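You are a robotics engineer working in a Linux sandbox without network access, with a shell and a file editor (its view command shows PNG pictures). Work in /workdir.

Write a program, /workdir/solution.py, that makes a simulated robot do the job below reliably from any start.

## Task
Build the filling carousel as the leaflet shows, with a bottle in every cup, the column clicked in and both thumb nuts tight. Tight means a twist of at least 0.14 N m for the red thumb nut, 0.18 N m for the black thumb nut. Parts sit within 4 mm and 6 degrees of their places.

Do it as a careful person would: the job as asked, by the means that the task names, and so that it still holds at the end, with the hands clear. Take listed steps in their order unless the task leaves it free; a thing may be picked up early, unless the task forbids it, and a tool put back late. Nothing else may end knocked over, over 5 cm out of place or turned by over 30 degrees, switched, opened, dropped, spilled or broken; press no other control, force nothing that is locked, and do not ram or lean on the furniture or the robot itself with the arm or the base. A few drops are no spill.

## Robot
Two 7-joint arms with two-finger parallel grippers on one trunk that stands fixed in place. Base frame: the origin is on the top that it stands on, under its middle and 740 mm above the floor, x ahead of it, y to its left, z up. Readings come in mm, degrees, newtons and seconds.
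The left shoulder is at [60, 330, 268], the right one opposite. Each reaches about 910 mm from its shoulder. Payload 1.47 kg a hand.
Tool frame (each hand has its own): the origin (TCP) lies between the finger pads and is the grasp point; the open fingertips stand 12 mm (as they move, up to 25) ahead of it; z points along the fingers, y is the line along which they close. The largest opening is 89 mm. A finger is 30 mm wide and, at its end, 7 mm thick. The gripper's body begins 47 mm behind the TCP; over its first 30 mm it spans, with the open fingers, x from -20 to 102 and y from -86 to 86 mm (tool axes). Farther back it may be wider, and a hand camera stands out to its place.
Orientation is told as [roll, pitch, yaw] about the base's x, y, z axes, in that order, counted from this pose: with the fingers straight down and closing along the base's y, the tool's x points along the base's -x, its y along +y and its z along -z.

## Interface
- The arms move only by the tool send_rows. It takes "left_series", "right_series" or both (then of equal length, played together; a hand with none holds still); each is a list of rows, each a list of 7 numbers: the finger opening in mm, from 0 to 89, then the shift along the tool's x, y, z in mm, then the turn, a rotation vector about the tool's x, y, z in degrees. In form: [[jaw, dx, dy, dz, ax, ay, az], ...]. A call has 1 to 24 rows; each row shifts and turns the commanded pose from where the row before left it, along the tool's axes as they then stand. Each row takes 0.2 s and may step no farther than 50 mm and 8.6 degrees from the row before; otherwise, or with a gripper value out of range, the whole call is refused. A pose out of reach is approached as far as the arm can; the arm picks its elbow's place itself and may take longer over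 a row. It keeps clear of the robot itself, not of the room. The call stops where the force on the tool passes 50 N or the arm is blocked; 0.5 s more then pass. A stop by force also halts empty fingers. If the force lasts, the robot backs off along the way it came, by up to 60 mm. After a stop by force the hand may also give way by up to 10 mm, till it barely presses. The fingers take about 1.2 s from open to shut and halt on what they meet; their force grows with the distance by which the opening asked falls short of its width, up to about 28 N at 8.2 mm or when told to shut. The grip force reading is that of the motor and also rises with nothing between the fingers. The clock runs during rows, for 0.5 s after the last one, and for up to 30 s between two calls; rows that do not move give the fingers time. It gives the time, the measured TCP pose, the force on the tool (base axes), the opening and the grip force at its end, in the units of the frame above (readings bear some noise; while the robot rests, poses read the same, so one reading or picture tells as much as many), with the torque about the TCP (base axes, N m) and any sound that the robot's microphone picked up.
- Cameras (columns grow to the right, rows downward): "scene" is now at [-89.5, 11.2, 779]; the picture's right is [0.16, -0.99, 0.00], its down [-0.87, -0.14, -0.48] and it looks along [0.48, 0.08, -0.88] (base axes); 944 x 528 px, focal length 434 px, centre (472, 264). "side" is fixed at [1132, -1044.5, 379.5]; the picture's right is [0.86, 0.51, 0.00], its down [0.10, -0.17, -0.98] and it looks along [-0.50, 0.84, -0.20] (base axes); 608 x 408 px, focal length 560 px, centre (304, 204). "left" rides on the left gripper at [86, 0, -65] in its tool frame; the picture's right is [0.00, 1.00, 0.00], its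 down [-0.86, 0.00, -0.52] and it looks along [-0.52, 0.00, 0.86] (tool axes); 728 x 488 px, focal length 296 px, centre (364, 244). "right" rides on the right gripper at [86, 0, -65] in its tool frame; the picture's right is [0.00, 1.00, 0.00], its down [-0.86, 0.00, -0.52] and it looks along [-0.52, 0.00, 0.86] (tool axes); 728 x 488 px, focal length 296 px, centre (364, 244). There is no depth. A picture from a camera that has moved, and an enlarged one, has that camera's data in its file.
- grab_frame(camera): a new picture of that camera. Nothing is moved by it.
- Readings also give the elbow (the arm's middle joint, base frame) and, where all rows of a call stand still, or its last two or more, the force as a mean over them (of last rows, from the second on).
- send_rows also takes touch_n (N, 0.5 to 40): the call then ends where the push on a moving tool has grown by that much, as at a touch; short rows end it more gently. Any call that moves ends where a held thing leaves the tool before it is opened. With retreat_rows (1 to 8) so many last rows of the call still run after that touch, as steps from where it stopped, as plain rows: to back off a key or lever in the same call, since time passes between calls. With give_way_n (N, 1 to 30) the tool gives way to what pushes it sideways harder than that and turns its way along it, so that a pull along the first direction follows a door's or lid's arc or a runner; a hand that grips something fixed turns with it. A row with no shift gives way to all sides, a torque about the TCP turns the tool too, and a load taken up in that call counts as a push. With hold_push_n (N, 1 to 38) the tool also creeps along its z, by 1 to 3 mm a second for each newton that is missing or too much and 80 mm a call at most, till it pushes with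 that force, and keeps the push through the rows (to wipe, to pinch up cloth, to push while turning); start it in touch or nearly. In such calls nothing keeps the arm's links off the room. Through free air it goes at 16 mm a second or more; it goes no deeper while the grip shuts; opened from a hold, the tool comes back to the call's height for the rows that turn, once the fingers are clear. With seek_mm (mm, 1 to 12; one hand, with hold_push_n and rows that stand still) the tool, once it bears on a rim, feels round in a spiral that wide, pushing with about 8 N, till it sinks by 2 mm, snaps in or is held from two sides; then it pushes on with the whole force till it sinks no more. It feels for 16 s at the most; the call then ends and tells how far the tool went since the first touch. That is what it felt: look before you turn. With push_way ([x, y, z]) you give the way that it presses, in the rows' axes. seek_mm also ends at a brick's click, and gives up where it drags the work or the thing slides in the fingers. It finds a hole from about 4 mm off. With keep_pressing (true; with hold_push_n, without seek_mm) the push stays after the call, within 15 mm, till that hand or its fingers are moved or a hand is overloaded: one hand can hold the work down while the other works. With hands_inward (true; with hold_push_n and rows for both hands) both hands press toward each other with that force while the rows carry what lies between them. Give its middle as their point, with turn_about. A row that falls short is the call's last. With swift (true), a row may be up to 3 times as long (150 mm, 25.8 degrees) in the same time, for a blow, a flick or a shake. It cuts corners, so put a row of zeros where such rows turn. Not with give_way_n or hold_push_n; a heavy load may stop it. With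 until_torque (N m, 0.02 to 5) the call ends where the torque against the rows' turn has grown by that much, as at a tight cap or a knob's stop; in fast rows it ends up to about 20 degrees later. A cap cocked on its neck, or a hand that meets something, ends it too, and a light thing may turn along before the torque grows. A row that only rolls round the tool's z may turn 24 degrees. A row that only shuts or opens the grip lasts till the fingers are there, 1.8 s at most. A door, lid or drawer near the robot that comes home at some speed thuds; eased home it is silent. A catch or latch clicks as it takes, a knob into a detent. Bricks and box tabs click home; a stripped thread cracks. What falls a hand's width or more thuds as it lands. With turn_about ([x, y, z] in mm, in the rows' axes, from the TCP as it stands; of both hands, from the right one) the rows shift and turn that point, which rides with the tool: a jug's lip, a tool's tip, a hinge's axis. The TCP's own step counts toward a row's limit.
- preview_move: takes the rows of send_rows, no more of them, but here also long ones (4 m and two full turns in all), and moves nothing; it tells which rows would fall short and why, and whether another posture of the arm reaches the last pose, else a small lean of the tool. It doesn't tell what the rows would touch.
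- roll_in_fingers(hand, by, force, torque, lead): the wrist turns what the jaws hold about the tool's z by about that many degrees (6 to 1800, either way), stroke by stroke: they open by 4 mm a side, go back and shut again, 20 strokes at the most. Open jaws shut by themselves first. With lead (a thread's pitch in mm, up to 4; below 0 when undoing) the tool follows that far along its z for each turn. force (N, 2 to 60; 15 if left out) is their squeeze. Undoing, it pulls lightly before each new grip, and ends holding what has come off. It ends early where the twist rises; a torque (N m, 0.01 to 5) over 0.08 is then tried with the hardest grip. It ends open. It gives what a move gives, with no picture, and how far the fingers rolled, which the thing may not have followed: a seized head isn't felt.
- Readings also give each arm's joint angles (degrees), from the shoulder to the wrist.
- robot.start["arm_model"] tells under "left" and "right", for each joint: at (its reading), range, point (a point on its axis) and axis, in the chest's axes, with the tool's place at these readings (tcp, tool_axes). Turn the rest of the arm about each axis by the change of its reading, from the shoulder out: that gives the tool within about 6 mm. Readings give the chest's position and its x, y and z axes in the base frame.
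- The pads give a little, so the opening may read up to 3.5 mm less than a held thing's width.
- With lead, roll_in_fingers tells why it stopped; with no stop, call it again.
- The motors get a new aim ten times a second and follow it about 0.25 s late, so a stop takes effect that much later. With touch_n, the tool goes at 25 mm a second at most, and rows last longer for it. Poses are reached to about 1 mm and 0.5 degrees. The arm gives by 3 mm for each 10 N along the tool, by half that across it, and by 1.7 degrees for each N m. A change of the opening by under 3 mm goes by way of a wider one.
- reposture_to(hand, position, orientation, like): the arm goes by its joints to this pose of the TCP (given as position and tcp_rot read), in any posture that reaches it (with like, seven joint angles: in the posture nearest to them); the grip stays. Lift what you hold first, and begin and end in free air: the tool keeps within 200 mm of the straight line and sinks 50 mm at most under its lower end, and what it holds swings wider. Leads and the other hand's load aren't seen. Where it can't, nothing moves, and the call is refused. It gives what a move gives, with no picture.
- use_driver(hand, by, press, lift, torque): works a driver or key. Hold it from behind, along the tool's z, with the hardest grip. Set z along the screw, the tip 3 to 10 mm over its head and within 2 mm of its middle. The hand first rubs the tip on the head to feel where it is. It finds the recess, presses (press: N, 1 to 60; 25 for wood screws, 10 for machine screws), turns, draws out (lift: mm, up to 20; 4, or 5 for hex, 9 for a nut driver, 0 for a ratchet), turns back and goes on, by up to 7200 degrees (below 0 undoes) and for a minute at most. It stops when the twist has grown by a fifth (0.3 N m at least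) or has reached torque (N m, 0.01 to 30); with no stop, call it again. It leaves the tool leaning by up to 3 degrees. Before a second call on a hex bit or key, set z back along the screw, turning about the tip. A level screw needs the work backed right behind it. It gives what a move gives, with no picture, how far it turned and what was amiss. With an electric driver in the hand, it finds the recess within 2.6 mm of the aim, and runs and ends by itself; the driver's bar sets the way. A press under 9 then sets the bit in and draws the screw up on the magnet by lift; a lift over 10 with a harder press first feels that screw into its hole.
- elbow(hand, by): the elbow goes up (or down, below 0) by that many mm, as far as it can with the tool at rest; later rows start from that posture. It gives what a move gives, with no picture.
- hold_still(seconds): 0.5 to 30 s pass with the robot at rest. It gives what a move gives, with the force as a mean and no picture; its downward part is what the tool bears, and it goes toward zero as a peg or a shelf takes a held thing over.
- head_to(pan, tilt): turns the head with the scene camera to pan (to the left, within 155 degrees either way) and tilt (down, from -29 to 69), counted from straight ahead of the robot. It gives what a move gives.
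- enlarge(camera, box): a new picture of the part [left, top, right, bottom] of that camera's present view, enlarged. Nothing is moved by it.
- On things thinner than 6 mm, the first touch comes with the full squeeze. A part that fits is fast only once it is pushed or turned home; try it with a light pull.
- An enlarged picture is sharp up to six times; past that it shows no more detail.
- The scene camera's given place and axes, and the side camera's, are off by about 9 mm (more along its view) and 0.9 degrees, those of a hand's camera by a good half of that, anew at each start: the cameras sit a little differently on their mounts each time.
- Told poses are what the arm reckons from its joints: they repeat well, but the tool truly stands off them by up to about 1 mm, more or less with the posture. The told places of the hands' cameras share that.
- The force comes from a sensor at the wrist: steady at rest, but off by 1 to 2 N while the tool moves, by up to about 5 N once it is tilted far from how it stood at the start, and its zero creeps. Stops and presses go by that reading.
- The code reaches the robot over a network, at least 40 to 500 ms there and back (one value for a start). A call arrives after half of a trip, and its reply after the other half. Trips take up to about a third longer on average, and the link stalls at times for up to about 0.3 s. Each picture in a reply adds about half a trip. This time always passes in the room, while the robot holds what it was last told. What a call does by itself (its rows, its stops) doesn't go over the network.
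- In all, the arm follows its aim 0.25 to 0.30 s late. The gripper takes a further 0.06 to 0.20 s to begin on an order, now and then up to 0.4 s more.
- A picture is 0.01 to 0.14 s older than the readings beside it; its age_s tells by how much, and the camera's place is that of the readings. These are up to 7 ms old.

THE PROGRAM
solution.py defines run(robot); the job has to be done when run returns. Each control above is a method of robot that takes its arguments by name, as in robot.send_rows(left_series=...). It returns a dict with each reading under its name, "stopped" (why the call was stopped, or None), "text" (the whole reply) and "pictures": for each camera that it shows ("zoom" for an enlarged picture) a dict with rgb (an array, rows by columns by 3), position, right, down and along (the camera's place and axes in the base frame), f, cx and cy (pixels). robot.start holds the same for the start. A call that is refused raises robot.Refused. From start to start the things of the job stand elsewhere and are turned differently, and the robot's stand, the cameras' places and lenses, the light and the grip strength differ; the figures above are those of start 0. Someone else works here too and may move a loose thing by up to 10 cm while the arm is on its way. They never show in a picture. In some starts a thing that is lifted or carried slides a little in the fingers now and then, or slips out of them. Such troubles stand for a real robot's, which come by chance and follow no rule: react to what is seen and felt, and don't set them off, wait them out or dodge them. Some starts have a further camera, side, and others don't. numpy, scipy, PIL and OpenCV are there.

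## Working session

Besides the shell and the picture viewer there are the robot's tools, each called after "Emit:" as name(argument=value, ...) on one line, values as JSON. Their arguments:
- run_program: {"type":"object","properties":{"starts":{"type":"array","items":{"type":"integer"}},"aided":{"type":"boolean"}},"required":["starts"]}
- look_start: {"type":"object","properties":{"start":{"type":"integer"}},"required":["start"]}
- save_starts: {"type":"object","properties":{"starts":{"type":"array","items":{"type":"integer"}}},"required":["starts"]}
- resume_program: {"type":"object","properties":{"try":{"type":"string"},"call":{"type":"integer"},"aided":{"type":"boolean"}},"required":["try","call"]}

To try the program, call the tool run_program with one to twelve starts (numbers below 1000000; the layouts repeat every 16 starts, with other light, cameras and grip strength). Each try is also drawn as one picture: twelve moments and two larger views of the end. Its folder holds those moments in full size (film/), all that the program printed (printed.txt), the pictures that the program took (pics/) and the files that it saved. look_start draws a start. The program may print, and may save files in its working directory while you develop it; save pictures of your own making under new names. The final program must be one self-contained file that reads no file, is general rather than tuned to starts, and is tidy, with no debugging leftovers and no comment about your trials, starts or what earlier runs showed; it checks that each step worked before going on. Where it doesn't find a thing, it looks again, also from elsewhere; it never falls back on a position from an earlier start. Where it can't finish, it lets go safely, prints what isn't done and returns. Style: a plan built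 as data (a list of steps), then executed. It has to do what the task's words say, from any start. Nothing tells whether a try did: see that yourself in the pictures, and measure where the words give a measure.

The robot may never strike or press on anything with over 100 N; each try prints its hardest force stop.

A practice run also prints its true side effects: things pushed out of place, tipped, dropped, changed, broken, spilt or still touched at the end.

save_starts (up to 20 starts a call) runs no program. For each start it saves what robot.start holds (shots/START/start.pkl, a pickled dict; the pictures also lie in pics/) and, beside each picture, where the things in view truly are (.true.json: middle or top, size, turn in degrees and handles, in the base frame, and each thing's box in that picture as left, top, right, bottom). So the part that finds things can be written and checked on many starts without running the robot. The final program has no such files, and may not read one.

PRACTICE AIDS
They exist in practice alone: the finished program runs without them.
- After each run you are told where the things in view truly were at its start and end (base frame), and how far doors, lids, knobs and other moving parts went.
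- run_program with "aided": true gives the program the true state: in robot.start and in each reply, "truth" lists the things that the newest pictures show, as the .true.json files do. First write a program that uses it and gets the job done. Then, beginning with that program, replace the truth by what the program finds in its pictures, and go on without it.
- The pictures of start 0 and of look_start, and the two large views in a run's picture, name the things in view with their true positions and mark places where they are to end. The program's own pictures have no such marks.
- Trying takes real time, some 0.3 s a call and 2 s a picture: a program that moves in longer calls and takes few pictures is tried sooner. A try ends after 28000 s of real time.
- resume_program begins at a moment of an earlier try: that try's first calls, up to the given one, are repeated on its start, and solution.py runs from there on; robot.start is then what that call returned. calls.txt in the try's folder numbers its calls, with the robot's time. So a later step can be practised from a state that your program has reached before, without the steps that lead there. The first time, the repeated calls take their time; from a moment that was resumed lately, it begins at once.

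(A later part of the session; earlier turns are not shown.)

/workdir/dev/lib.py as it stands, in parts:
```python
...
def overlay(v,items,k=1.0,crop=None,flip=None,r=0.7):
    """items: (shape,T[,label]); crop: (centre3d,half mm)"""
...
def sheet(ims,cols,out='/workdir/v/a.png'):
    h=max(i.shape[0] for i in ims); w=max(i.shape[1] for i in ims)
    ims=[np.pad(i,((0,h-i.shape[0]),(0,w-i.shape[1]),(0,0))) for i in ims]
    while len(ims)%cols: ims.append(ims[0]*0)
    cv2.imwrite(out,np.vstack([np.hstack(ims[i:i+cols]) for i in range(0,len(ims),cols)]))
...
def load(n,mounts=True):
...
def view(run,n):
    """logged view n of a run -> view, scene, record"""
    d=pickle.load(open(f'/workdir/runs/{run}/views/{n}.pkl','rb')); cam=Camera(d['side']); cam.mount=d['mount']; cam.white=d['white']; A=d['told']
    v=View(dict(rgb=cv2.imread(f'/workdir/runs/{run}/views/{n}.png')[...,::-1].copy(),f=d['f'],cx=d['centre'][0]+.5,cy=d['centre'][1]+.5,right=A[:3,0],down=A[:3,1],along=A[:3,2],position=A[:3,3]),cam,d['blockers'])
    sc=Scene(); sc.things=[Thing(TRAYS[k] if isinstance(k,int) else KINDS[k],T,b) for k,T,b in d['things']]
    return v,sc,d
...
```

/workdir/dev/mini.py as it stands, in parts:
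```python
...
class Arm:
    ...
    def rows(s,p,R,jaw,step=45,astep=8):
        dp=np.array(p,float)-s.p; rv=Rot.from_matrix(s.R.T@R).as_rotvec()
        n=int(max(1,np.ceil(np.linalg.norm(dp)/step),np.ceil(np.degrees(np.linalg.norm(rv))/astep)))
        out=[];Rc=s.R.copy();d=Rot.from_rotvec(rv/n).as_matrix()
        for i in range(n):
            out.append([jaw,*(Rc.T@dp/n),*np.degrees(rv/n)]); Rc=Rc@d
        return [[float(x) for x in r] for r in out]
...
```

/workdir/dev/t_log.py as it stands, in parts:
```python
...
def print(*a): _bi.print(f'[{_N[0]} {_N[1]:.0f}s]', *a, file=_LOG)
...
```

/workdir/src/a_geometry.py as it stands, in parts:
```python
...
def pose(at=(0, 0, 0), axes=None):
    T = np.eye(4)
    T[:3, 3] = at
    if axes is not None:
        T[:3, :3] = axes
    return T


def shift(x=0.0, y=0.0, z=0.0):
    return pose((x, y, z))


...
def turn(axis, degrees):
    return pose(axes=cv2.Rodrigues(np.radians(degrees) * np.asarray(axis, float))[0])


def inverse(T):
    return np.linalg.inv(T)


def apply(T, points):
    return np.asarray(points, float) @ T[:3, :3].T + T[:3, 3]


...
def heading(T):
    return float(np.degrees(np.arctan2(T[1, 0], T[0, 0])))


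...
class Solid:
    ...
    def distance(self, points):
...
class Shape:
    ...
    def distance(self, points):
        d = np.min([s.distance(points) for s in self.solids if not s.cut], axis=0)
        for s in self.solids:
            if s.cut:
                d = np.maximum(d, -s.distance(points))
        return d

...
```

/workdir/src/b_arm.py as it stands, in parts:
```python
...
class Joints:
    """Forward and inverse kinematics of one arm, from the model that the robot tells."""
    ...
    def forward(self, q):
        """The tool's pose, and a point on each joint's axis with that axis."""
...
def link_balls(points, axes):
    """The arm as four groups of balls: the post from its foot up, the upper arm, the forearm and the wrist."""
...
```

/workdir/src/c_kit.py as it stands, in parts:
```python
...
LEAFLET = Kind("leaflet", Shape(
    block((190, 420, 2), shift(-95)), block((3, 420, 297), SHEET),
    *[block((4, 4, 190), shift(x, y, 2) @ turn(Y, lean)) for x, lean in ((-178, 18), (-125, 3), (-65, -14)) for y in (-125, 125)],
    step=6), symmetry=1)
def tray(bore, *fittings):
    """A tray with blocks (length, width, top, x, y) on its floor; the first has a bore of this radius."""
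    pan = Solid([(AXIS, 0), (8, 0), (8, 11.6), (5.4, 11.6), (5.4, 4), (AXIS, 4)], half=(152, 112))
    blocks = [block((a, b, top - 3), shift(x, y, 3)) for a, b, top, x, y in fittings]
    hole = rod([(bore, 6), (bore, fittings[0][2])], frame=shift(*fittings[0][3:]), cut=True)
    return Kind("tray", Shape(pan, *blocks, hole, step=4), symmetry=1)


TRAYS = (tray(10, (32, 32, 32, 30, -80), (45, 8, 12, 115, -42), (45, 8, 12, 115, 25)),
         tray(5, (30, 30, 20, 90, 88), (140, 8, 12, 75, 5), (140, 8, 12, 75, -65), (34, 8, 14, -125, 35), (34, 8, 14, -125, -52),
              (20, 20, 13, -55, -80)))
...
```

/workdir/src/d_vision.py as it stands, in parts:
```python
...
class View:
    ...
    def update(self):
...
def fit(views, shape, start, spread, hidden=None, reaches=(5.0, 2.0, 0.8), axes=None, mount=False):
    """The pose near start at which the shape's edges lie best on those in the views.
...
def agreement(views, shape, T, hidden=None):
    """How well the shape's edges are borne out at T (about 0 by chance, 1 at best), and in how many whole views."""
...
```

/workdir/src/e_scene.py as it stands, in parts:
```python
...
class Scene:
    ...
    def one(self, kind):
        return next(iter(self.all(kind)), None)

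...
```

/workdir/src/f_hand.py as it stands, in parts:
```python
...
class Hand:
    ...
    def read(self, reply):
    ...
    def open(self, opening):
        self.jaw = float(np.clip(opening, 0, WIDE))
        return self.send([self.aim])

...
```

```bash
cd /workdir; cat src/g_find.py
```

```text
# ---------------------------------------------------------------- finding things

TABLE = np.array([(70, -620), (660, 620)])
# hue and its leeway in degrees, least and most saturation, most brightness as a share of the table's
COLOURS = {"red": (0, 12, 0.4, 1, 9), "orange": (22, 12, 0.4, 1, 9), "yellow": (48, 16, 0.3, 1, 9),
           "green": (130, 35, 0.25, 1, 9), "teal": (180, 20, 0.25, 1, 9), "blue": (220, 15, 0.35, 1, 9),
           "purple": (270, 25, 0.25, 1, 9), "cream": (45, 25, 0.08, 0.55, 9), "black": (0, 180, 0, 0.45, 0.58),
           "metal": (0, 180, 0, 0.3, 9), "glass": (0, 180, 0, 0.3, 9)}
COLOURLESS = ("metal", "glass")
CLEAR, SURE, LIKELY = 0.68, 0.55, 0.4


def calibrate(views):
    """Finds the base in views from several sides and, by it, how their camera sits; gives its pose, or None."""
    camera, shape = views[0].camera, BASE.shape
    spots = grid((280, -250), (620, 250), 5)
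    camera.white = np.median(np.vstack([lookup(view.smooth, view.project(spots[view.shows(spots)])) for view in views]), axis=0)
    for view in views:
        for _, T in search([view], shape, [turn(Z, yaw) for yaw in range(0, 180, 4)], spots, 1):
            T = fit(views, shape, T, (20, 20, 0, 0, 0, 5), reaches=(16, 10, 6, 3), mount=True)
            T = max((T, T @ turn(Z, 180)), key=lambda T: agreement(views, shape, T)[0])
            T = fit(views, shape, T, (20, 20, 0, 0, 0, 5), reaches=(4, 2, 1, 1), mount=True)
            if agreement(views, shape, T)[0] > SURE:
                return T
            camera.mount = np.zeros(6)
            for each in views:
                each.update()
    return None


def find_fixture(views, kind, low, high, hidden=None):
    """The pose of a large thing that stands on the table, about square to the robot, within these bounds."""
    found = search(views, kind.shape, [turn(Z, yaw) for yaw in np.arange(-12, 12.1, 1.5)], grid(low, high, 4), 3)
    poses = [fit(views, kind.shape, T, (15, 15, 0, 0, 0, 3), hidden, reaches=(8, 4, 2)) for _, T in found]
    return max(poses, key=lambda T: agreement(views, kind.shape, T, hidden)[0], default=None)


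def tinted(view, kind, points, shine=1.0):
    """Which of the points the view shows in the kind's colour, where that may shine so much brighter."""
    hue, leeway, least, most, brightest = COLOURS[kind.colour]
    hues, saturations, values = view.tints(view.project(points))
    return (np.abs(wrap(hues - hue)) <= leeway) & (saturations >= least) & (saturations <= most) & (values < brightest * shine)


def colour_share(views, kind, T, hidden=None):
    """The share of the part's place in the views that has its colour."""
    points, right, count = apply(T, kind.shape.skin[::3]), 0, 0
    for view in views:
        seen = points[view.shows(points)]
        seen = seen[~hidden(seen, view.eye)] if hidden else seen
        if len(seen):
            right, count = right + tinted(view, kind, seen, 1.5).sum(), count + len(seen)
    return right / max(count, 1)


def likeness(views, kind, T, hidden=None):
    """How much the views look like the part at this pose, and in how many whole views that place shows."""
    score, seen = agreement(views, kind.shape, T, hidden)
    return score * min(1.0, colour_share(views, kind, T, hidden) / (0.3 if kind is PIN else 0.5)), seen


def promising(views, kind, spots):
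    """Which spots have the kind's colour, or for colourless kinds edges, close by in the views that show them."""
    reach = min(0.45 * kind.shape.radius, 25) if kind.colour not in COLOURLESS else 9
    round_about = np.vstack([np.zeros(3), *[apply(turn(Z, a), reach * X) for a in range(0, 360, 60)]])
    votes, shown = np.zeros(len(spots)), np.zeros(len(spots))
    for view in views:
        seen = np.flatnonzero(view.shows(spots, margin=10))
        if len(seen):
            points = (spots[seen, None] + round_about).reshape(-1, 3)
            if kind.colour in COLOURLESS:
                hits = lookup(view.busy, view.project(points)) > 0.22
            else:
                hits = tinted(view, kind, points)
            votes[seen] += hits.reshape(len(seen), -1).sum(1) >= 2
            shown[seen] += 1
    return votes > (0.7 if kind.colour in COLOURLESS else 0.45) * shown


def settle(scene, views, kind, start, hidden=None, spread=(6, 6, 6, 8, 8, 8), reaches=(5, 3, 1.5, 0.8)):
    """The part's pose fitted to the views; a part that may well rest flat on a floor is taken to do so."""
    shape, spread = kind.shape, np.array(spread, float)
    T = fit(views, shape, start, spread, hidden, reaches)
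    up = kind.ups[(kind.ups @ T[2, :3]).argmax()]
    if angle(T[2, :3], up) > np.clip(400 / shape.radius, 2, 14):
        return T
    flat = T @ shift(*shape.middle) @ least_turn(up, T[2, :3]) @ shift(*-shape.middle)
    sinks = apply(flat, shape.skin)[:, 2].min() - np.array([scene.floor(apply(T, shape.middle)[None])[0, 2], *kind.props])
    free = agreement(views, shape, T, hidden)[0]
    for starts, upward in (([raised(flat, -sink) for sink in sinks if abs(sink) < 6], 0.05), ([flat], 1)):
        poses = [fit(views, shape, U, spread * (1, 1, upward, 0, 0, 1), hidden, reaches[-3:]) for U in starts]
        scores = [agreement(views, shape, U, hidden)[0] for U in poses]
        if max(scores, default=-1) > free - 0.07:
            return poses[np.argmax([score - 0.01 * abs(apply(U - start, shape.middle)[2]) for score, U in zip(scores, poses)])]
    return T


def overlaps(scene, kind, T):
    """Whether a part at this pose would share room with a known thing, or hang in the air."""
    room = scene.point_room(apply(T, kind.shape.skin))
    others = [other for other in scene.things if other.kind in PARTS]
    twin = any(np.linalg.norm(other.middle - apply(T, kind.shape.middle)) < 14 for other in others)
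    pierced = any((kind.shape.distance(apply(inverse(T) @ other.pose, other.kind.shape.skin)) < -2.5).sum() > 12 for other in others)
    return twin or pierced or (room < -2).mean() > 0.1 or room.min() > 5


def colour_spots(scene, views, kind, spots):
    """The middle of the free place, at any height over the spots, that the most views show in the kind's colour."""
    points = np.vstack([spots[::2] + z * Z for z in range(3, 200, 5)])
    votes = np.sum([view.shows(points) & tinted(view, kind, points) for view in views], axis=0)
    points, votes = points[votes > 2], votes[votes > 2]
    free = scene.point_room(points) > 2 if len(points) else np.zeros(0, bool)
    if not free.any():
        return []
    points = points[free][np.argsort(-votes[free])[:int(kind.shape.radius ** 2 / 12)]]
    near = cdist(points, points) < kind.shape.radius
    return [points[near[near.sum(1).argmax()]].mean(0)]


def unexplained(scene, view, points):
    """Round each point, how dense the clear edges are that belong to no known thing."""
    scale = min(float(view.scale(points.mean(0))), 3)
    free = (view.depths.repeat(4, 0).repeat(4, 1)[:view.size[1], :view.size[0]] == view.depths.max()).astype(np.uint8)
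    for thing in scene.things:
        _, pixels, normals, _ = seen_edges(view, thing.kind.shape, thing.pose)
        along = normals[:, ::-1] * (1, -1) * thing.kind.shape.step * scale
        cv2.polylines(free, np.stack([pixels - along, pixels + along], 1).round().astype(np.int32), False, 0, int(3 + 3 * scale))
    density = cv2.GaussianBlur((np.abs(view.field) > 0.85) * free.astype(np.float32), (0, 0), 12 * scale)
    return lookup(density, view.project(points)) * np.sqrt(scale)


def outline_spots(scene, views, kind, spots):
    """The free places over the spots where unexplained edges look most like a colourless part."""
    points = np.vstack([spots[k % 2::2] + z * Z for k, z in enumerate(range(8, 100, 4))])
    points = points[np.abs(scene.point_room(points) - 22) < 17]
    shown = np.array([view.shows(points) for view in views])
    logs = np.log([unexplained(scene, view, points) + 0.02 for view in views])
    odd = np.exp((logs * shown).sum(0) / (shown.sum(0) + 1e-6)) * (shown.sum(0) > 2)
    some = np.argsort(-odd)[:3000]
    scores = tally(views, kind.shape, kind.attitudes[::len(kind.attitudes) // 300], points[some]).max(0) * np.sqrt(odd[some])
    return list(points[some][peaks(scores, points[some], 5)])


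def any_attitude(scene, views, kind, middle):
    """The best poses, as (score, pose), of a part near this middle that may lean on anything or lie on anything."""
    shape, stances, hidden = kind.shape, kind.attitudes, scene.hider()
    steps = np.arange(-3, 4) * min(shape.radius, 55) / 12
    spots = middle + np.array(list(itertools.product(steps, repeat=3)))
    near = best_views(views, spots[::7])
    scores = tally(near, shape, stances, spots, scale=45 / shape.radius)
    top, found = scores.max(1), []
    facing = stances[:, :3, :3] if kind.symmetry else stances[:, :3, [2, 2, 2]]
    while len(found) < 10 and top.max() > 0:
        best = top.argmax()
        top[np.einsum("nij,ij->n", facing, facing[best]) > 2.85] = 0
        T = fit(near, shape, shift(*spots[scores[best].argmax()]) @ stances[best], (6, 6, 6, 12, 12, 12), hidden, (8, 5, 3))
        T = settle(scene, near, kind, T, hidden)
        found.append((likeness(near, kind, T, hidden)[0], T))
    return found


def at_rest(scene, views, kind, spots, count):
    """The poses, as (score, pose), in which the views show parts of this kind lying flat at the spots."""
    hidden, found = scene.hider(), []
    for rest in kind.rests():
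        lying = abs(rest[2, 2]) < 0.99
        period = 360 if lying else 360 / kind.symmetry if kind.symmetry else 1
        stances = [turn(Z, yaw) @ rest for yaw in np.arange(0, period, np.clip(260 / kind.shape.radius, 4, 15))]
        for floor in [*[spots + prop * Z for prop in kind.props], scene.floor(spots)]:
            sure = [T for score, T in found if score > SURE]
            if sum(all(gap(T, U) > 20 for U in sure[:k]) for k, T in enumerate(sure)) >= count:
                return found
            middles = floor + apply(rest, kind.shape.middle)
            floor = floor[promising(views, kind, middles) & (scene.point_room(middles) > 1)]
            for rough, T in search(views, kind.shape, stances, floor, count + 3) if len(floor) else ():
                if rough > 0.1 and not any(np.linalg.norm(apply(T - U, kind.shape.middle)) < 25 and score > SURE for score, U in found):
                    near = best_views(views, apply(T, kind.shape.skin[::5]))
                    T = settle(scene, near, kind, T, hidden)
                    if not overlaps(scene, kind, T):
                        found.append((likeness(near, kind, T, hidden)[0], T))
    return found


def fallen(scene, views, kind, spots):
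    """The poses, as (score, pose), in which the views show a part at the spots, however it may have fallen."""
    found = sorted(at_rest(scene, views, kind, spots, 1), key=lambda pair: -pair[0])
    if not found or found[0][0] < CLEAR:
        middles = [apply(T, kind.shape.middle) for score, T in found[:1] if score > 0.7 * LIKELY]
        middles += (outline_spots if kind.colour in COLOURLESS else colour_spots)(scene, views, kind, spots)
        for k, middle in enumerate(middles):
            if all(np.linalg.norm(middle - other) > 7 for other in middles[:k]):
                found += [(score - 0.04, T) for score, T in any_attitude(scene, views, kind, middle)]
    return found


def enter(scene, kind, found, count):
    """Adds up to count parts to the scene, at the best of the poses that were found."""
    for score, T in sorted(found, key=lambda pair: -pair[0]):
        if count and score > LIKELY and not overlaps(scene, kind, T):
            scene.things.append(Thing(kind, T))
            count -= 1


# ---------------------------------------------------------------- looking round

# standpoints of the left hand as (x, y, z, yaw); the right hand's are their mirror images
SIDE_VIEWS = [(440, 330, 300, 0), (400, 280, 300, 90), (520, 380, 300, 180), (330, 400, 300, 180), (330, 450, 300, 270)]
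BASE_VIEWS = [(440, 0, 190, 270), (440, 0, 240, 180), (440, 0, 190, 90), (440, 0, 240, 0)]
OTHER_VIEWS = [(520, 430, 260, 0), (540, 180, 260, 45), (380, 180, 300, 135), (400, 480, 280, 200), (320, 360, 260, 160),
               (560, 300, 260, 225), (420, 330, 260, 280), (460, 60, 280, 200)]
FEET = Shape(*[rod([(62, 0), (62, 6), (47, 6), (47, 100)], frame=shift(60, y)) for y in (-330, 330)], step=4)
UNSEEN = Kind("things not yet seen", Shape(block((600, 1200, 100), shift(400)), step=40))


def tour(hand, standpoints, far=False):
    """Views from those of the standpoints that the hand can reach; with far, also enlarged ones of the distance."""
    height, width = hand.robot.start["pictures"][hand.side]["rgb"].shape[:2]
    views = []
    hand.clear_view()
    for x, y, z, yaw in standpoints:
        with suppress(Trouble):
            hand.travel(upright(x, y * hand.sign, z, yaw * hand.sign))
            views.append(hand.look())
            if far:
                views.append(hand.look([int(0.206 * width), 0, int(0.794 * width), int(0.588 * height)]))
    return views


def views_round(hand, point, radius, distance, yaws=(0, 90, 180, 270)):
    """Views of a ball from those sides that the hand can reach."""
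    views = []
    hand.clear_view()
    for yaw in yaws:
        T = upright(0, 0, 0, yaw * hand.sign)
        with suppress(Trouble):
            hand.travel(shift(*(point - apply(T @ CAMERA, distance * Z))) @ T)
            views.append(hand.look(hand.box_round(point, radius)))
    return views


def sightings(picture):
    """The poses, as (score, pose), in which a picture from the head shows the leaflet's stand. How that camera sits is
    told by where it shows the arms' feet."""
    for height in (-16, -8, 0, 8, 16):
        view = View(picture, Camera("scene"))
        stances = [shift(z=height) @ turn(Z, yaw) for yaw in np.arange(-3, 3.1, 0.5)]
        for _, feet in search([view], FEET, stances, grid((-54, -45), (54, 45), 3), 1):
            feet = fit([view], FEET, feet, (8, 8, 8, 0.6, 0.6, 1), reaches=(6, 4, 2, 2))
            score = agreement([view], FEET, feet)[0]
            view.camera.mount = difference(view.told, inverse(feet) @ view.told)
            view.update()
            T = find_fixture([view], LEAFLET, (220, -150), (310, 150))
            if T is not None:
                yield (score + agreement([view], LEAFLET.shape, T)[0]) / 2, T


def find_leaflet(robot):
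    """The pose of the leaflet's stand; the head looks again from other angles while that is in doubt."""
    found = list(sightings(robot.start["pictures"]["scene"]))
    for pan in (0, 15, -15):
        if not any(score > LIKELY for score, _ in found):
            robot.head_to(pan=pan, tilt=62)
            found += sightings(robot.grab_frame(camera="scene")["pictures"]["scene"])
    score, T = max(found, key=lambda pair: pair[0], default=(0, None))
    if score < 0.5 * LIKELY:
        raise Trouble("the leaflet's stand was not found")
    return T


def meet_base(hand):
    """Finds the base with this hand, and gives the views that it took."""
    views = []
    for aside in (0, 70, -70):
        views += tour(hand, [(x, y + aside, z, yaw) for x, y, z, yaw in BASE_VIEWS])
        hand.base = calibrate(views) if views else None
        if hand.base is not None:
            return views
    raise Trouble("the base was not found")


def survey(scene, hands):
    """Looks over the table with both hands and enters all that stands there in the scene."""
    leaflet, unseen = Thing(LEAFLET, find_leaflet(hands[0].robot)), Thing(UNSEEN, np.eye(4))
    scene.things += [leaflet, unseen]
    for hand in hands:
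        hand.camera.screen = placed(leaflet.pose, SHEET_BALLS)
        hand.go(raised(hand.at, max(300 - hand.at[2, 3], 5)))
    sides, views = [], []
    for hand in hands:
        hand.other.park()
        sides.append(tour(hand, SIDE_VIEWS, far=True))
        views += sides[-1] + meet_base(hand)
    for view in views:
        view.update()
    scene.things.remove(unseen)
    scene.things.append(Thing(BASE, hands[1].base, built=True))
    for kind, hand, side in zip(TRAYS, hands, sides):
        near, far = sorted((130 * hand.sign, 450 * hand.sign))
        scene.things.append(Thing(kind, find_fixture(side[::2], kind, (370, near), (500, far), scene.hider())))
    rack = apply(scene.one(TRAYS[1]).pose, grid((-140, -20), (-110, 20), 3))
    for kind, spots in [(COLUMN, rack), *((kind, grid(*TABLE, 3)) for kind in PARTS)]:
        enter(scene, kind, at_rest(scene, views, kind, spots, scene.missing(kind)), scene.missing(kind))


def take_stock(scene, views, spots):
    """Brings the loose parts of the scene up to date with new views, and searches the spots for those that are missing."""
    for thing in scene.loose():
        near = best_views(views, apply(thing.pose, thing.kind.shape.skin[::5]), 4)
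        hidden = scene.hider(thing)
        if agreement(near, thing.kind.shape, thing.pose, hidden)[1] > 1.2:
            T = settle(scene, near, thing.kind, thing.pose, hidden, spread=(4, 4, 3, 4, 4, 5))
            if likeness(near, thing.kind, T, hidden)[0] > 0.9 * LIKELY:
                thing.pose = T
            else:
                scene.things.remove(thing)
    for kind in PARTS:
        for _ in range(scene.missing(kind)):
            enter(scene, kind, fallen(scene, views, kind, spots), 1)


def look_round(scene, hands, point):
    """Looks from four sides at the part of the table round a point."""
    hand = hands[int(point[1] < 0)]
    hand.other.park()
    x, y = np.clip(point[:2], (330, -480), (560, 480))
    views = tour(hand, [(x, y * hand.sign, 270, yaw) for yaw in (0, 90, 180, 270)], far=True)
    if point[0] < 260:
        views += views_round(hand, point, 130, 360, (150, 180, 210, 240))
    if views:
        take_stock(scene, views, grid(np.maximum(point[:2] - 150, TABLE[0]), np.minimum(point[:2] + 150, TABLE[1]), 3))


def look_everywhere(scene, hands):
    """Looks over the whole table again, from other standpoints than the first time."""
    views = []
    for hand in hands:
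        hand.other.park()
        views += tour(hand, OTHER_VIEWS, far=True)
    take_stock(scene, views, grid(*TABLE, 3))


def find_base_again(scene, hand):
    """Looks for the base round where it stood, and moves all that is built on it along."""
    base = scene.one(BASE)
    hand.other.park()
    views = views_round(hand, base.middle, 250, 420)
    stances = [shift(*-base.pose[:3, 3]) @ base.pose @ turn(Z, yaw) for yaw in range(-45, 46, 3)]
    found = search(views, BASE.shape, stances, grid(base.pose[:2, 3] - 120, base.pose[:2, 3] + 120, 4), 4) if views else []
    poses = [fit(views, BASE.shape, T, (15, 15, 0, 0, 0, 4), reaches=(8, 4, 2, 1)) for _, T in found]
    T = max(poses, key=lambda T: agreement(views, BASE.shape, T)[0], default=None)
    if T is None or agreement(views, BASE.shape, T)[0] < 0.8 * LIKELY:
        raise Lost("the base was not found again", base)
    hand.other.base = T @ inverse(hand.base) @ hand.other.base
    hand.base = T
    scene.move_base(T)
```

```bash
cd /workdir; python3 - <<'EOF'
exec(open('/workdir/dev/lib.py').read())
import glob
run='048_start230'
ns=sorted(int(os.path.basename(f)[:-4]) for f in glob.glob(f'/workdir/runs/{run}/views/*.pkl'))
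v0,sc,d=view(run,next(n for n in ns if n>56)); tray=sc.one(TRAYS[0])
ims=[]
for n in (ns[0],166,381,505):
    v,_,d=view(run,n); v.camera.mount=view(run,166)[2]['mount']; v.update()
    T=fit([v],tray.kind.shape,tray.pose,(15,15,0,0,0,3),None,(12,8,4,2))
    print(n,d['side'],(T-tray.pose)[:3,3].round(1),round(heading(T)-heading(tray.pose),1),agreement([v],tray.kind.shape,T),agreement([v],tray.kind.shape,tray.pose))
    ims.append(overlay(v,[(tray.kind.shape,tray.pose)],k=0.85))
sheet(ims,2)
EOF
cat runs/048_start230/printed.txt | tail; ls runs/048_start230; grep -n "touch\|thud\|heard" runs/048_start230/log.txt | head -20 | cut -c1-200
```

```text
6 left [-0.3 -0.5 -0. ] 0.1 (np.float64(0.6885488256847101), 0.7678571428571429) (np.float64(0.6854802592652368), 0.7689075630252101)
166 left [9.3 0.8 0. ] 0.8 (np.float64(0.6325566776907771), 0.20715036803364878) (np.float64(0.2966903938457994), 0.19768664563617244)
381 left [9.4 0.5 0. ] 0.9 (np.float64(0.42512393655838515), 0.3128964059196617) (np.float64(0.26348248303636407), 0.30063291139240506)
505 left [0.  0.8 0. ] 0.9 (0.0, 0.0) (0.0, 0.0)
calls 541 sim 1011 cpu 122 real 1096 MB 664
calls.txt
film
film.png
log.txt
pics
printed.txt
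solution.py
views
10:[65 112s]      send r touch=7 |  | F [0.  0.4 0.2] w 60.0 at [ 369.8 -326.7   36.3]
11:[67 114s]      send r touch=12 |  | F [ 0.1  0.  -0.8] w 39.9 at [ 370.1 -326.6   44. ]
14:[75 124s]      send r touch=6 | row 2 (right hand): TOUCH | F [-0.2  0.2  0.4] w 39.9 at [509.1  52.6  37.7]
21:[89 142s]      send r touch=7 |  | F [ 0.   0.1 -0.2] w 36.9 at [ 530.8 -289.8   52.3]
22:[91 144s]      send r touch=12 |  | F [ 0.3  0.  -1.2] w 29.7 at [ 530.1 -289.7   60.4]
25:[99 153s]      send r touch=6 |  | F [-1.1 -0.5  3.2] w 29.7 at [509.7  53.1  59. ]
32:[116 175s]      send l touch=7 |  | F [-0.5 -0.1  0.3] w 34.5 at [ 213.1 -314.7   26.6]
33:[118 177s]      send l touch=12 |  | F [ 0.2 -0.1  0. ] w 27.6 at [ 213.5 -314.7   35.7]
36:[126 186s]      send l touch=6 | row 1 (left hand): TOUCH | F [ 0.1 -0.4  1.1] w 27.6 at [509.4  53.8  84.3]
41:[133 351s]      send l touch=12 | row 1 (left hand): TOUCH | F [-0.6 -0.6  0.2] w 27.9 at [509.4  53.2  79. ]
47:[147 369s]      send r touch=7 |  | F [-0.4 -0.3 -0.6] w 35.7 at [476.3 -93.7  48.3]
48:[149 371s]      send r touch=12 |  | F [-0.1 -0.2 -0.2] w 15.9 at [477.3 -93.9  57.1]
51:[158 382s]      send r touch=6 | row 2 (right hand): TOUCH | F [-0.2  0.   0.8] w 15.9 at [510.3 138.8  52.8]
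62:[176 403s]      send l touch=7 |  | F [-0.8 -0.8 -0.1] w 38.7 at [560.1 385.9  96. ]
63:[178 405s]      send l touch=12 |  | F [-0.7 -0.4 -0.5] w 19.2 at [560.  385.7 104. ]
66:[187 413s]      send l touch=6 |  | F [-1.5 -0.2  4.3] w 19.2 at [458.   54.4 114.2]
75:[204 432s]      send l touch=7 |  | F [-0.5 -0.7  0. ] w 39.3 at [469.1 310.6  96.2]
76:[206 434s]      send l touch=12 |  | F [-0.7 -0.6 -0.6] w 19.2 at [468.8 311.  103.6]
79:[215 443s]      send l touch=6 | row 1 (left hand): TOUCH | F [-0.7 -0.5  0.8] w 19.2 at [482.8   8.4 114.2]
88:[232 463s]      send l touch=7 |  | F [-0.6 -0.5  0.2] w 38.7 at [340.  381.7  95.9]
```

View /workdir/v/a.png

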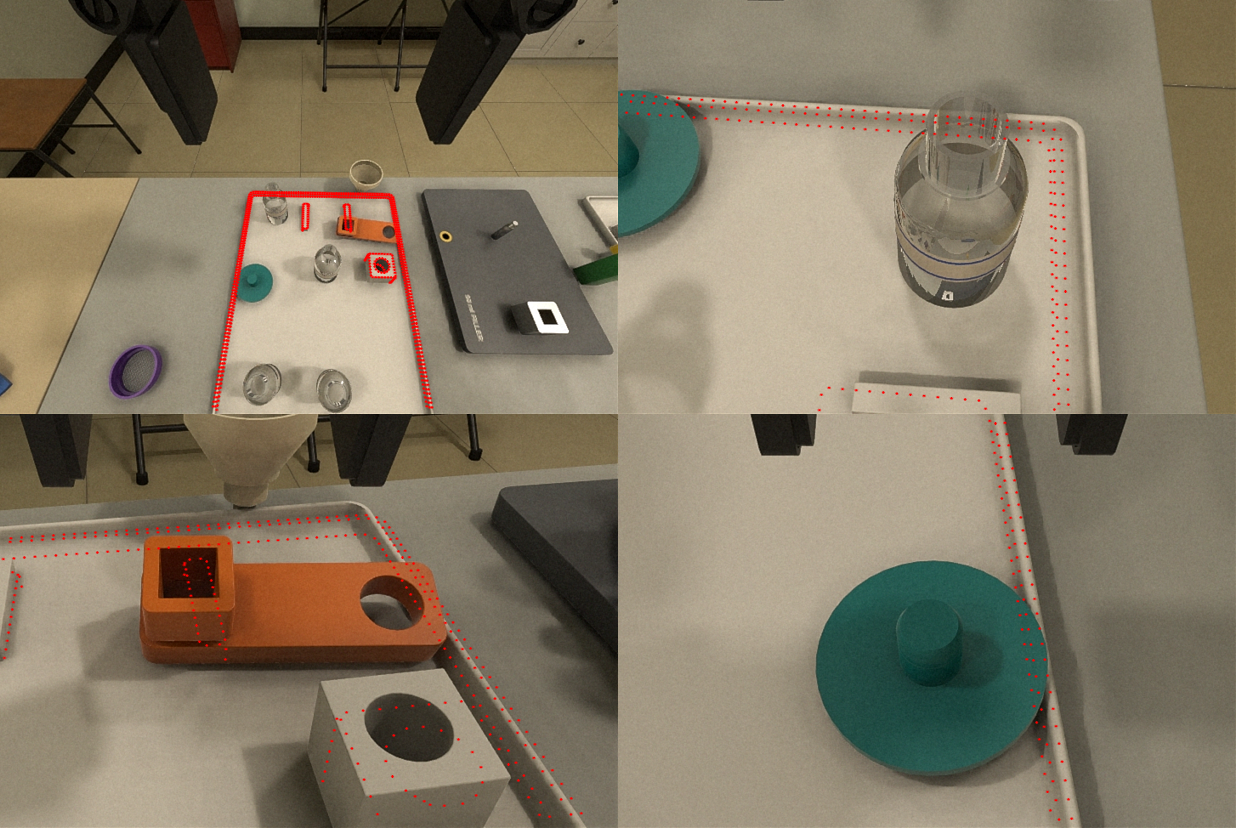

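```bash
cd /workdir; python3 - <<'EOF'
exec(open('/workdir/dev/lib.py').read())
import glob
run='048_start230'
ns=sorted(int(os.path.basename(f)[:-4]) for f in glob.glob(f'/workdir/runs/{run}/views/*.pkl'))
v0,sc,d=view(run,next(n for n in ns if n>56)); tray=sc.one(TRAYS[0])
M={view(run,n)[2]['side']:view(run,n)[2]['mount'] for n in ns if 56<n<200}
for n in [n for n in ns if n<190]:
    v,_,d=view(run,n); v.camera.mount=M[d['side']]; v.update()
    U=shift(9.3,0.8)@tray.pose@turn(Z,0.8)
    a,b=agreement([v],tray.kind.shape,tray.pose),agreement([v],tray.kind.shape,U)
    if a[1]>0.08: print(n,d['side'],'old %.2f new %.2f seen %.2f'%(a[0],b[0],a[1]), d['at'][:3,3].round())
EOF
sed -n 1,60p runs/048_start230/log.txt | grep -v "track\|base\|sink" | cut -c1-210
```

```text
6 left old 0.69 new 0.48 seen 0.77 [440. 330. 300.]
7 left old 0.71 new 0.44 seen 0.77 [440. 330. 300.]
9 left old 0.77 new 0.48 seen 1.00 [400. 280. 299.]
10 left old 0.79 new 0.43 seen 1.00 [400. 280. 299.]
12 left old 0.66 new 0.46 seen 1.00 [520. 380. 300.]
13 left old 0.71 new 0.40 seen 0.75 [520. 380. 300.]
16 left old 0.74 new 0.52 seen 0.52 [330. 400. 300.]
17 left old 0.78 new 0.51 seen 0.52 [330. 400. 300.]
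19 left old 0.68 new 0.41 seen 0.99 [330. 450. 300.]
20 left old 0.72 new 0.41 seen 0.61 [330. 450. 300.]
25 left old 0.54 new 0.35 seen 0.53 [440.   0. 240.]
27 left old 0.61 new 0.39 seen 0.88 [440.   0. 191.]
29 left old 0.58 new 0.33 seen 0.56 [440.   0. 240.]
45 right old 0.48 new 0.54 seen 0.99 [ 330. -450.  300.]
49 right old 0.61 new 0.43 seen 0.83 [440.   1. 190.]
51 right old 0.55 new 0.44 seen 0.55 [440.  -1. 239.]
55 right old 0.55 new 0.39 seen 0.57 [440.   0. 241.]
71 right old 0.54 new 0.35 seen 0.30 [509.  54. 106.]
94 right old 0.33 new 0.29 seen 0.37 [510.  53. 126.]
95 right old 0.36 new 0.28 seen 0.38 [510.  53. 126.]
103 right old 0.35 new 0.32 seen 0.30 [510.  54. 108.]
122 left old 0.50 new 0.30 seen 0.40 [508.  54. 111.]
153 right old 0.41 new 0.71 seen 0.33 [512. 139. 120.]
157 right old 0.40 new 0.70 seen 0.29 [510. 138.  96.]
166 left old 0.30 new 0.63 seen 0.20 [551. 384. 168.]
171 left old 0.36 new 0.65 seen 0.18 [560. 386. 168.]
174 left old 0.31 new 0.59 seen 0.18 [560. 386. 123.]
182 left old 0.37 new 0.56 seen 0.55 [458.  54. 160.]
[11 15s]   SWERVE left [ 37.  -4. -42. 109.  -3.  75.  -4.] [ 31.  -4. -36. 109.  -2.  74.  -4.]
[18 20s]   SWERVE left [ 65. -76. -45. 132. -47. 111. 121.] [ 60. -71. -45. 132. -44. 106. 117.]
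[21 23s]   SWERVE left [ 57. -31. -30. 123. -21.  82. 123.] [ 52. -30. -26. 123. -19.  82. 121.]
[22 25s]   SWERVE left [ 55.   9. -14. 113.   2.  58. 129.] [ 59.   9. -19. 113.   3.  59. 128.]
[55 71s] survey 50cpu [] [array([ 3.8, -2.8,  2.5, -0.3,  0. , -0.1]), array([ 1.4, -0.2, -2.8,  0.2, -0.3, -0. ])]
[55 71s] == thrust ring [ 370. -326.   16.] t0 right cost 2.7 w40 slant 0 tip [ 0.  -0.  -0.5] 2cpu
[57 104s]   SWERVE right [   2.   -0.   29.  124.  -25.   62. -134.] [  -3.   -0.   34.  124.  -24.   62. -134.]
[65 112s]      send r touch=7 |  | F [0.  0.4 0.2] w 60.0 at [ 369.8 -326.7   36.3]
[67 114s]      send r touch=12 |  | F [ 0.1  0.  -0.8] w 39.9 at [ 370.1 -326.6   44. ]
[70 119s]      hold thrust ring [-0.3  0.5 -0.3 -0.1 -0.2 -0. ] w 39.9  g [-0.  0.  1.] 0.82 0.82
[75 124s]      send r touch=6 | row 2 (right hand): TOUCH | F [-0.2  0.2  0.4] w 39.9 at [509.1  52.6  37.7]
[78 126s]      sits thrust ring [-0.2 -0.3  0.1 -0.  -0.2 -0. ] 0.83 0.82 
[78 126s] == turntable [ 531. -290.   27.] t0 right cost 2.9 w30 slant 0 tip [ 0.  0. 16.] 0cpu
[80 129s]   SWERVE right [  77.   32.  -49.   84.   24.   75. -153.] [  74.   30.  -44.   84.   22.   74. -151.]
[89 142s]      send r touch=7 |  | F [ 0.   0.1 -0.2] w 36.9 at [ 530.8 -289.8   52.3]
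[91 144s]      send r touch=12 |  | F [ 0.3  0.  -1.2] w 29.7 at [ 530.1 -289.7   60.4]
[94 148s]      hold turntable [-0.3  0.2 -0.2 -0.3 -0.1  0.1] w 29.7  g [0. 0. 1.] 0.77 0.75
[99 153s]      send r touch=6 |  | F [-1.1 -0.5  3.2] w 29.7 at [509.7  53.1  59. ]
[103 157s]      sits turntable [ 0.5 -0.3 -0.4 -0.1  0.1  0.1] 0.81 0.88 
[103 157s] == red thumb nut [ 214. -313.    9.] t0 right None 1cpu
[107 165s] == red thumb nut [ 214. -313.    9.] t0 left cost 3.2 w27.3 slant 0 tip [ 0.  -0.   2.5] 0cpu
[116 175s]      send l touch=7 |  | F [-0.5 -0.1  0.3] w 34.5 at [ 213.1 -314.7   26.6]
[118 177s]      send l touch=12 |  | F [ 0.2 -0.1  0. ] w 27.6 at [ 213.5 -314.7   35.7]
[121 182s]      hold red thumb nut [-0.2  0.1 -0.3 -0.1  0.  -0. ] w 27.6  g [ 0. -0.  1.] 0.64 0.62
[126 186s]      send l touch=6 | row 1 (left hand): TOUCH | F [ 0.1 -0.4  1.1] w 27.6 at [509.4  53.8  84.3]
[127 237s]      roll l torqu=0.17 | fingers rolled: 720.0 / strokes: 6 | F [-0.1 -0.3 -0.1] w 41.7 at [509.7  53.5  82.4]
[129 302s]      roll l torqu=0.17 | the left upper arm leant on something, up to 7 N / fingers rolled: 1000.0 / strokes: 7 | F [-0.9 -0.4  0.1] w 41.7 at [509.4  53.5  80.2]
[130 348s]    roll l torqu=0.17 | the left upper arm leant on something, up to 6 N / fingers rolled: 413.0 / strokes: 5 / stopped: the twist at the wrist rose to the torque asked for | F [-0.3 -0.4 -0.2] w 42.0
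[133 351s]      send l touch=12 | row 1 (left hand): TOUCH | F [-0.6 -0.6  0.2] w 27.9 at [509.4  53.2  79. ]
[134 352s]    tighten True [0.26, 0.03]
[137 354s]      sits red thumb nut [-0.1 -0.1 -0.  -0.8 -0.3  0. ] 0.86 1.00 
[139 358s] == index pin [ 483. -105.   22.] t0 right cost 3.6 w16 slant 0 tip [-6.6 10.  24. ] 3cpu
[147 369s]      send r touch=7 |  | F [-0.4 -0.3 -0.6] w 35.7 at [476.3 -93.7  48.3]
[149 371s]      send r touch=12 |  | F [-0.1 -0.2 -0.2] w 15.9 at [477.3 -93.9  57.1]
[152 376s]      hold index pin [-0.2 -0.2 -0.3  0.  -0.2  0. ] w 15.9  g [-0. -0.  1.] 0.63 0.60
[158 382s]      send r touch=6 | row 2 (right hand): TOUCH | F [-0.2  0.   0.8] w 15.9 at [510.3 138.8  52.8]
[161 384s]      sits index pin [-0.6  0.3  0.1 -0.1 -0.2 -0.1] 0.75 0.82 
[162 386s]   SWERVE right [ 22.  10. -10. 102.   0.  68. -77.] [ 26.  10. -14. 102.   2.  68. -78.]
[163 388s] == bottle [552. 383.  44.] t0 left cost 1.3 w19.2 slant 0 tip [ 0. -0. 67.] 1cpu
[166 393s] bottle: the bottle lies otherwise than it seemed
[168 395s] == bottle [560. 386.  44.] t0 left cost 1.3 w19.2 slant 0 tip [-0.  0. 67.] 1cpu
[170 399s]   SWERVE left [  34.   13.  -42.  115.   11.   56. -128.] [  28.   12.  -36.  115.    9.   55. -126.]
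```

```bash
cd /workdir; grep -l "leant\|lean" runs/*/log.txt runs/*/printed.txt 2>/dev/null; grep -h "leant" runs/0[34]*/log.txt | cut -c1-200; python3 - <<'EOF'
exec(open('/workdir/dev/lib.py').read())
import glob
for run in sorted(glob.glob('/workdir/runs/04[2348]*')):
    run=os.path.basename(run)
    ns=sorted(int(os.path.basename(f)[:-4]) for f in glob.glob(f'/workdir/runs/{run}/views/*.pkl'))
    s0=pickle.load(open(f'/workdir/shots/{int(run.split("start")[1])%16}/start.pkl','rb'))
    for l in open(f'/workdir/runs/{run}/log.txt'):
        if 'tighten' in l:
            c=int(l[1:].split()[0]); a=max(n for n in ns if n<c); b=min(n for n in ns if n>c); out=[]
            for n in (a,b):
                d=pickle.load(open(f'/workdir/runs/{run}/views/{n}.pkl','rb')); J=Joints(s0,d['side']); out.append(f"{d['q'].round().astype(int)} elbow {J.forward(d['q'])[1][3].round().astype(int)}")
            print(run,d['side'][0],*out)
EOF
```

```text
runs/027_start17/log.txt
runs/032_start25/log.txt
runs/048_start230/log.txt
[65 386s]    send r touch=7 | the right forearm leant on something, up to 56 N / hardest press of base, trunk or arm so far: 55 N / stops so far: 1 / row 1 (right hand): the arm was blocked (forearm o
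[111 492s]    send r touch=7 | the right forearm leant on something, up to 55 N / hardest press of base, trunk or arm so far: 55 N / stops so far: 2 / row 1 (right hand): the arm was blocked (forearm 
[160 603s]    send r touch=7 | the right forearm leant on something, up to 55 N / hardest press of base, trunk or arm so far: 55 N / stops so far: 3 / row 1 (right hand): the arm was blocked (forearm 
[209 730s]    send r touch=7 | the right forearm leant on something, up to 53 N / hardest press of base, trunk or arm so far: 55 N / stops so far: 4 / row 1 (right hand): the arm was blocked (forearm 
[257 852s]    send r touch=7 | the right forearm leant on something, up to 54 N / hardest press of base, trunk or arm so far: 55 N / stops so far: 5 / row 1 (right hand): the arm was blocked (forearm 
[362 1170s]      send r touch=7 | the right forearm leant on something, up to 19 N / hardest press of base, trunk or arm so far: 55 N / stops so far: 5 | F [-0.9  0.7  0.7] w 34.3 at [  89.2 -199.5   
[364 1172s]      send r touch=12 | the right forearm leant on something, up to 5 N / hardest press of base, trunk or arm so far: 55 N / stops so far: 5 | F [-0.7  0.5  0.5] w 28.1 at [  88.2 -197.9   
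[129 302s]      roll l torqu=0.17 | the left upper arm leant on something, up to 7 N / fingers rolled: 1000.0 / strokes: 7 | F [-0.9 -0.4  0.1] w 41.7 at [509.4  53.5  80.2]
[130 348s]    roll l torqu=0.17 | the left upper arm leant on something, up to 6 N / fingers rolled: 413.0 / strokes: 5 / stopped: the twist at the wrist rose to the torque asked for | F [-0.3 -0.4 -0
042_start33 r [132 -46 -88 133 -54  63 105] elbow [ 240 -450  473] [128 -33 -86 134 -41  55  33] elbow [ 198 -420  516]
042_start33 r [ 59   5 -10 113   1  62 -45] elbow [ 108 -268  555] [ 25   6  25 111  -3  64 -20] elbow [ 119 -278  555]
042_start43 r [-59 -41 100 123  48  60 121] elbow [   4 -133  484] [-60 -31 102 123  36  55  72] elbow [  23 -166  514]
042_start43 r [ 30  21  30  96 -12  66 -25] elbow [ 175 -233  525] [35 18 24 96 -8 66 11] elbow [ 162 -233  531]
042_start45 r [ -18   36   66  114  -40   57 -130] elbow [ 254 -344  494] [ 17  17  24 114  -9  51 -28] elbow [ 181 -270  533]
042_start45 r [ 39  25  12  87  -6  68 -71] elbow [ 185 -215  513] [42 25  8 85 -3 71 70] elbow [ 181 -211  513]
042_start46 l [ 45  26  -8 102   4  52  30] elbow [189 212 509] [ 15  28  28 101 -17  55 -68] elbow [225 262 506]
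042_start46 r [ 40  31   4  77  -2  72 -40] elbow [ 208 -200  491] [ 46  31  -5  76   3  73 120] elbow [ 198 -192  493]
043_start48 r [ 92  28 -53 113  29  53 -82] elbow [  95 -161  511] [ 53  16  -9 114   3  50  79] elbow [ 147 -229  534]
043_start48 r [ 44  28  11  82  -6  71 -35] elbow [ 185 -197  503] [42 27 14 82 -6 71 40] elbow [ 185 -203  507]
043_start53 r [  90   12  -43  126   12   45 -151] elbow [  96 -230  546] [ 74   9 -26 125   5  48  38] elbow [ 109 -247  550]
043_start53 r [ 103   33  -62   94   30   72 -124] elbow [  64 -145  501] [43 19 15 94 -6 68 34] elbow [ 157 -222  528]
043_start57 r [  29   14   11  120   -4   46 -107] elbow [ 162 -262  539] [ 43  13  -4 119   2  48   4] elbow [ 147 -254  542]
043_start57 l [ 61  -6  -9 126  -1  59 -39] elbow [ 78 314 565] [ 28  -7  24 125   2  61 -13] elbow [ 60 306 565]
043_start62 l [ 44  27  -7 102   4  52  30] elbow [192 211 507] [ 13  28  29 100 -16  55 -73] elbow [229 265 505]
043_start62 r [ 53  32 -15  76   8  73 135] elbow [ 191 -178  488] [44 33 -2 72  1 76 98] elbow [ 208 -191  486]
044_start210 r [  39   12    4  123   -1   45 -143] elbow [ 146 -257  544] [ 60  11 -18 122   4  47  24] elbow [ 126 -248  546]
044_start210 r [ 37  19  18  96  -6  66 -71] elbow [ 164 -233  529] [41 17 12 96 -3 67 78] elbow [ 156 -232  532]
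044_start212 r [ -16   27   64  120  -31   52 -100] elbow [ 220 -328  519] [ 24  12  20 121  -6  48   9] elbow [ 152 -269  545]
044_start212 l [ 51 -10 -19 131  -4  60 -55] elbow [ 71 344 565] [ 18 -12  12 130   3  61 -19] elbow [ 48 323 565]
044_start215 r [ 159  -34 -106  121  -41   56   91] elbow [ 243 -345  502] [154 -45 -97 119 -50  65  36] elbow [ 274 -375  470]
044_start215 l [  56  -17  -24  135   -8   60 -144] elbow [ 56 375 562] [ 16 -16  13 133   5  63   4] elbow [ 27 327 564]
044_start223 r [  -5   18   54  124  -20   47 -117] elbow [ 183 -298  537] [ 23  10  25 124  -6  46  -9] elbow [ 141 -271  548]
044_start223 r [ 39  21  19  94  -7  66 151] elbow [ 166 -223  525] [ 34  22  25  91 -10  70  -3] elbow [ 175 -225  521]
048_start225 r [  87    1  -49  138    1   42 -116] elbow [ 101 -294  561] [ 22  -1  16 137   0  45   2] elbow [  95 -300  562]
048_start225 r [ 55   5  -6 113   0  61 -46] elbow [ 110 -268  555] [ 32   4  17 113  -1  63 100] elbow [ 113 -278  556]
048_start229 r [  33    9   15  126   -3   45 -110] elbow [ 134 -265  549] [ 27   9  21 125  -5  47  13] elbow [ 134 -271  550]
048_start229 r [ 104   32  -62   94   30   72 -125] elbow [  63 -146  502] [45 19 13 94 -5 68 52] elbow [ 154 -222  529]
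048_start230 l [ 23  19   9 113  -4  48 -86] elbow [189 266 529] [ 15  18  18 112  -8  50 -23] elbow [190 278 531]
048_start230 r [ 43   8   6 110  -1  62 -38] elbow [ 125 -261  550] [ 26   9  24 107  -5  65  -5] elbow [ 133 -269  550]
048_start234 r [ 150  -41 -103  118  -48   61   53] elbow [ 260 -388  481] [147 -53 -95 116 -57  72 -10] elbow [ 286 -415  442]
048_start234 r [ 32  -6  -7 126  -1  59 -67] elbow [  82 -324  565] [ 10  -7  15 125   1  61  75] elbow [  72 -314  565]
```

```bash
cd /workdir; python3 - <<'EOF'
exec(open('/workdir/dev/lib.py').read())
run='048_start230'
v,sc,d=view(run,122); s0=pickle.load(open('/workdir/shots/6/start.pkl','rb')); J=Joints(s0,'left'); L=sc.one(LEAFLET); print(L.pose[:3,3],heading(L.pose))
for q in (d['q'],view(run,137)[2]['q'],np.array([5,19,28,112,-12,50,0]),np.array([-5,22,38,112,-16,50,0])):
    T,p,a=J.forward(q); rows=link_balls(p,a)[1]; r=L.kind.shape.distance(apply(inverse(L.pose),rows[:,:3]))-rows[:,3]; print(q,r.min().round(1),rows[r.argmin()].round())
EOF
ls runs/048_start230/film; python3 - <<'EOF'
import cv2,glob,numpy as np
fs=sorted(glob.glob('/workdir/runs/048_start230/film/*'))
ims=[cv2.imread(f) for f in (fs[1],fs[3],fs[4],fs[5])]
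print([i.shape for i in ims])
cv2.imwrite('/workdir/v/a.png',np.vstack([np.hstack(ims[:2]),np.hstack(ims[2:])]))
EOF
```

```text
[260.31  36.7   -0.  ] 0.1264367719017643
[ 23.1  18.8   9.1 113.3  -4.1  48.2 -85.8] 22.9 [ 33. 267. 268.  52.]
[ 15.1  18.3  17.9 112.4  -7.5  50.2 -23.2] 13.5 [ 42. 264. 268.  52.]
[  5  19  28 112 -12  50   0] 1.7 [ 54. 262. 268.  52.]
[ -5  22  38 112 -16  50   0] -9.4 [ 66. 262. 268.  52.]
00_0s.png
01_23s.png
02_50s.png
03_103s.png
04_132s.png
05_165s.png
06_302s.png
07_409s.png
08_506s.png
09_624s.png
10_825s.png
11_1011s.png
[(400, 640, 3), (400, 640, 3), (400, 640, 3), (400, 640, 3)]
```

View /workdir/v/a.png

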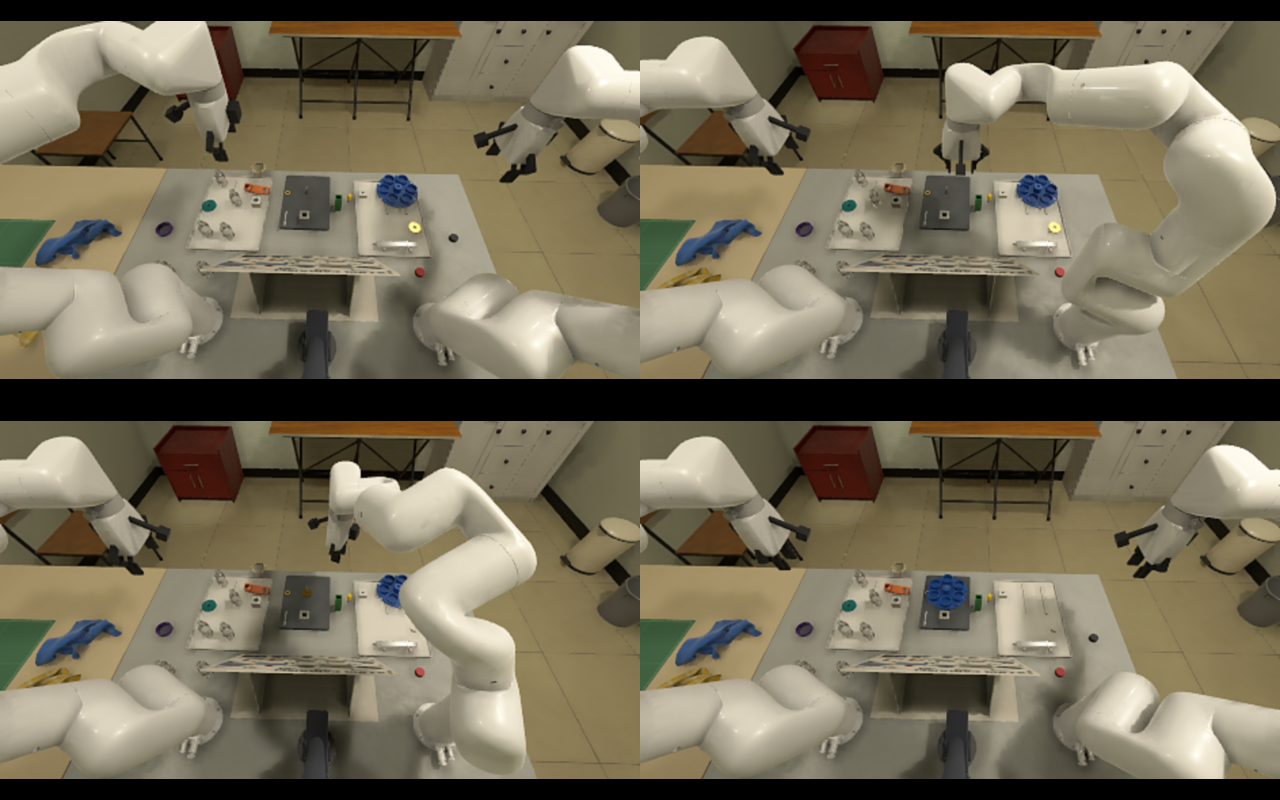

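```bash
cd /workdir; python3 - <<'EOF'
import cv2,glob,numpy as np
fs=sorted(glob.glob('/workdir/runs/048_start230/film/*'))
ims=[cv2.resize(cv2.imread(fs[k])[100:380,80:480],None,fx=1.6,fy=1.6,interpolation=cv2.INTER_CUBIC) for k in (5,6,7,11)]
cv2.imwrite('/workdir/v/a.png',np.vstack([np.hstack(ims[:2]),np.hstack(ims[2:])]))
EOF
ls runs/048_start230/pics | head
```

```text
000_left.json
000_left.png
000_right.json
000_right.png
000_scene.json
000_scene.png
000_side.json
000_side.png
007_left.json
007_left.png
```

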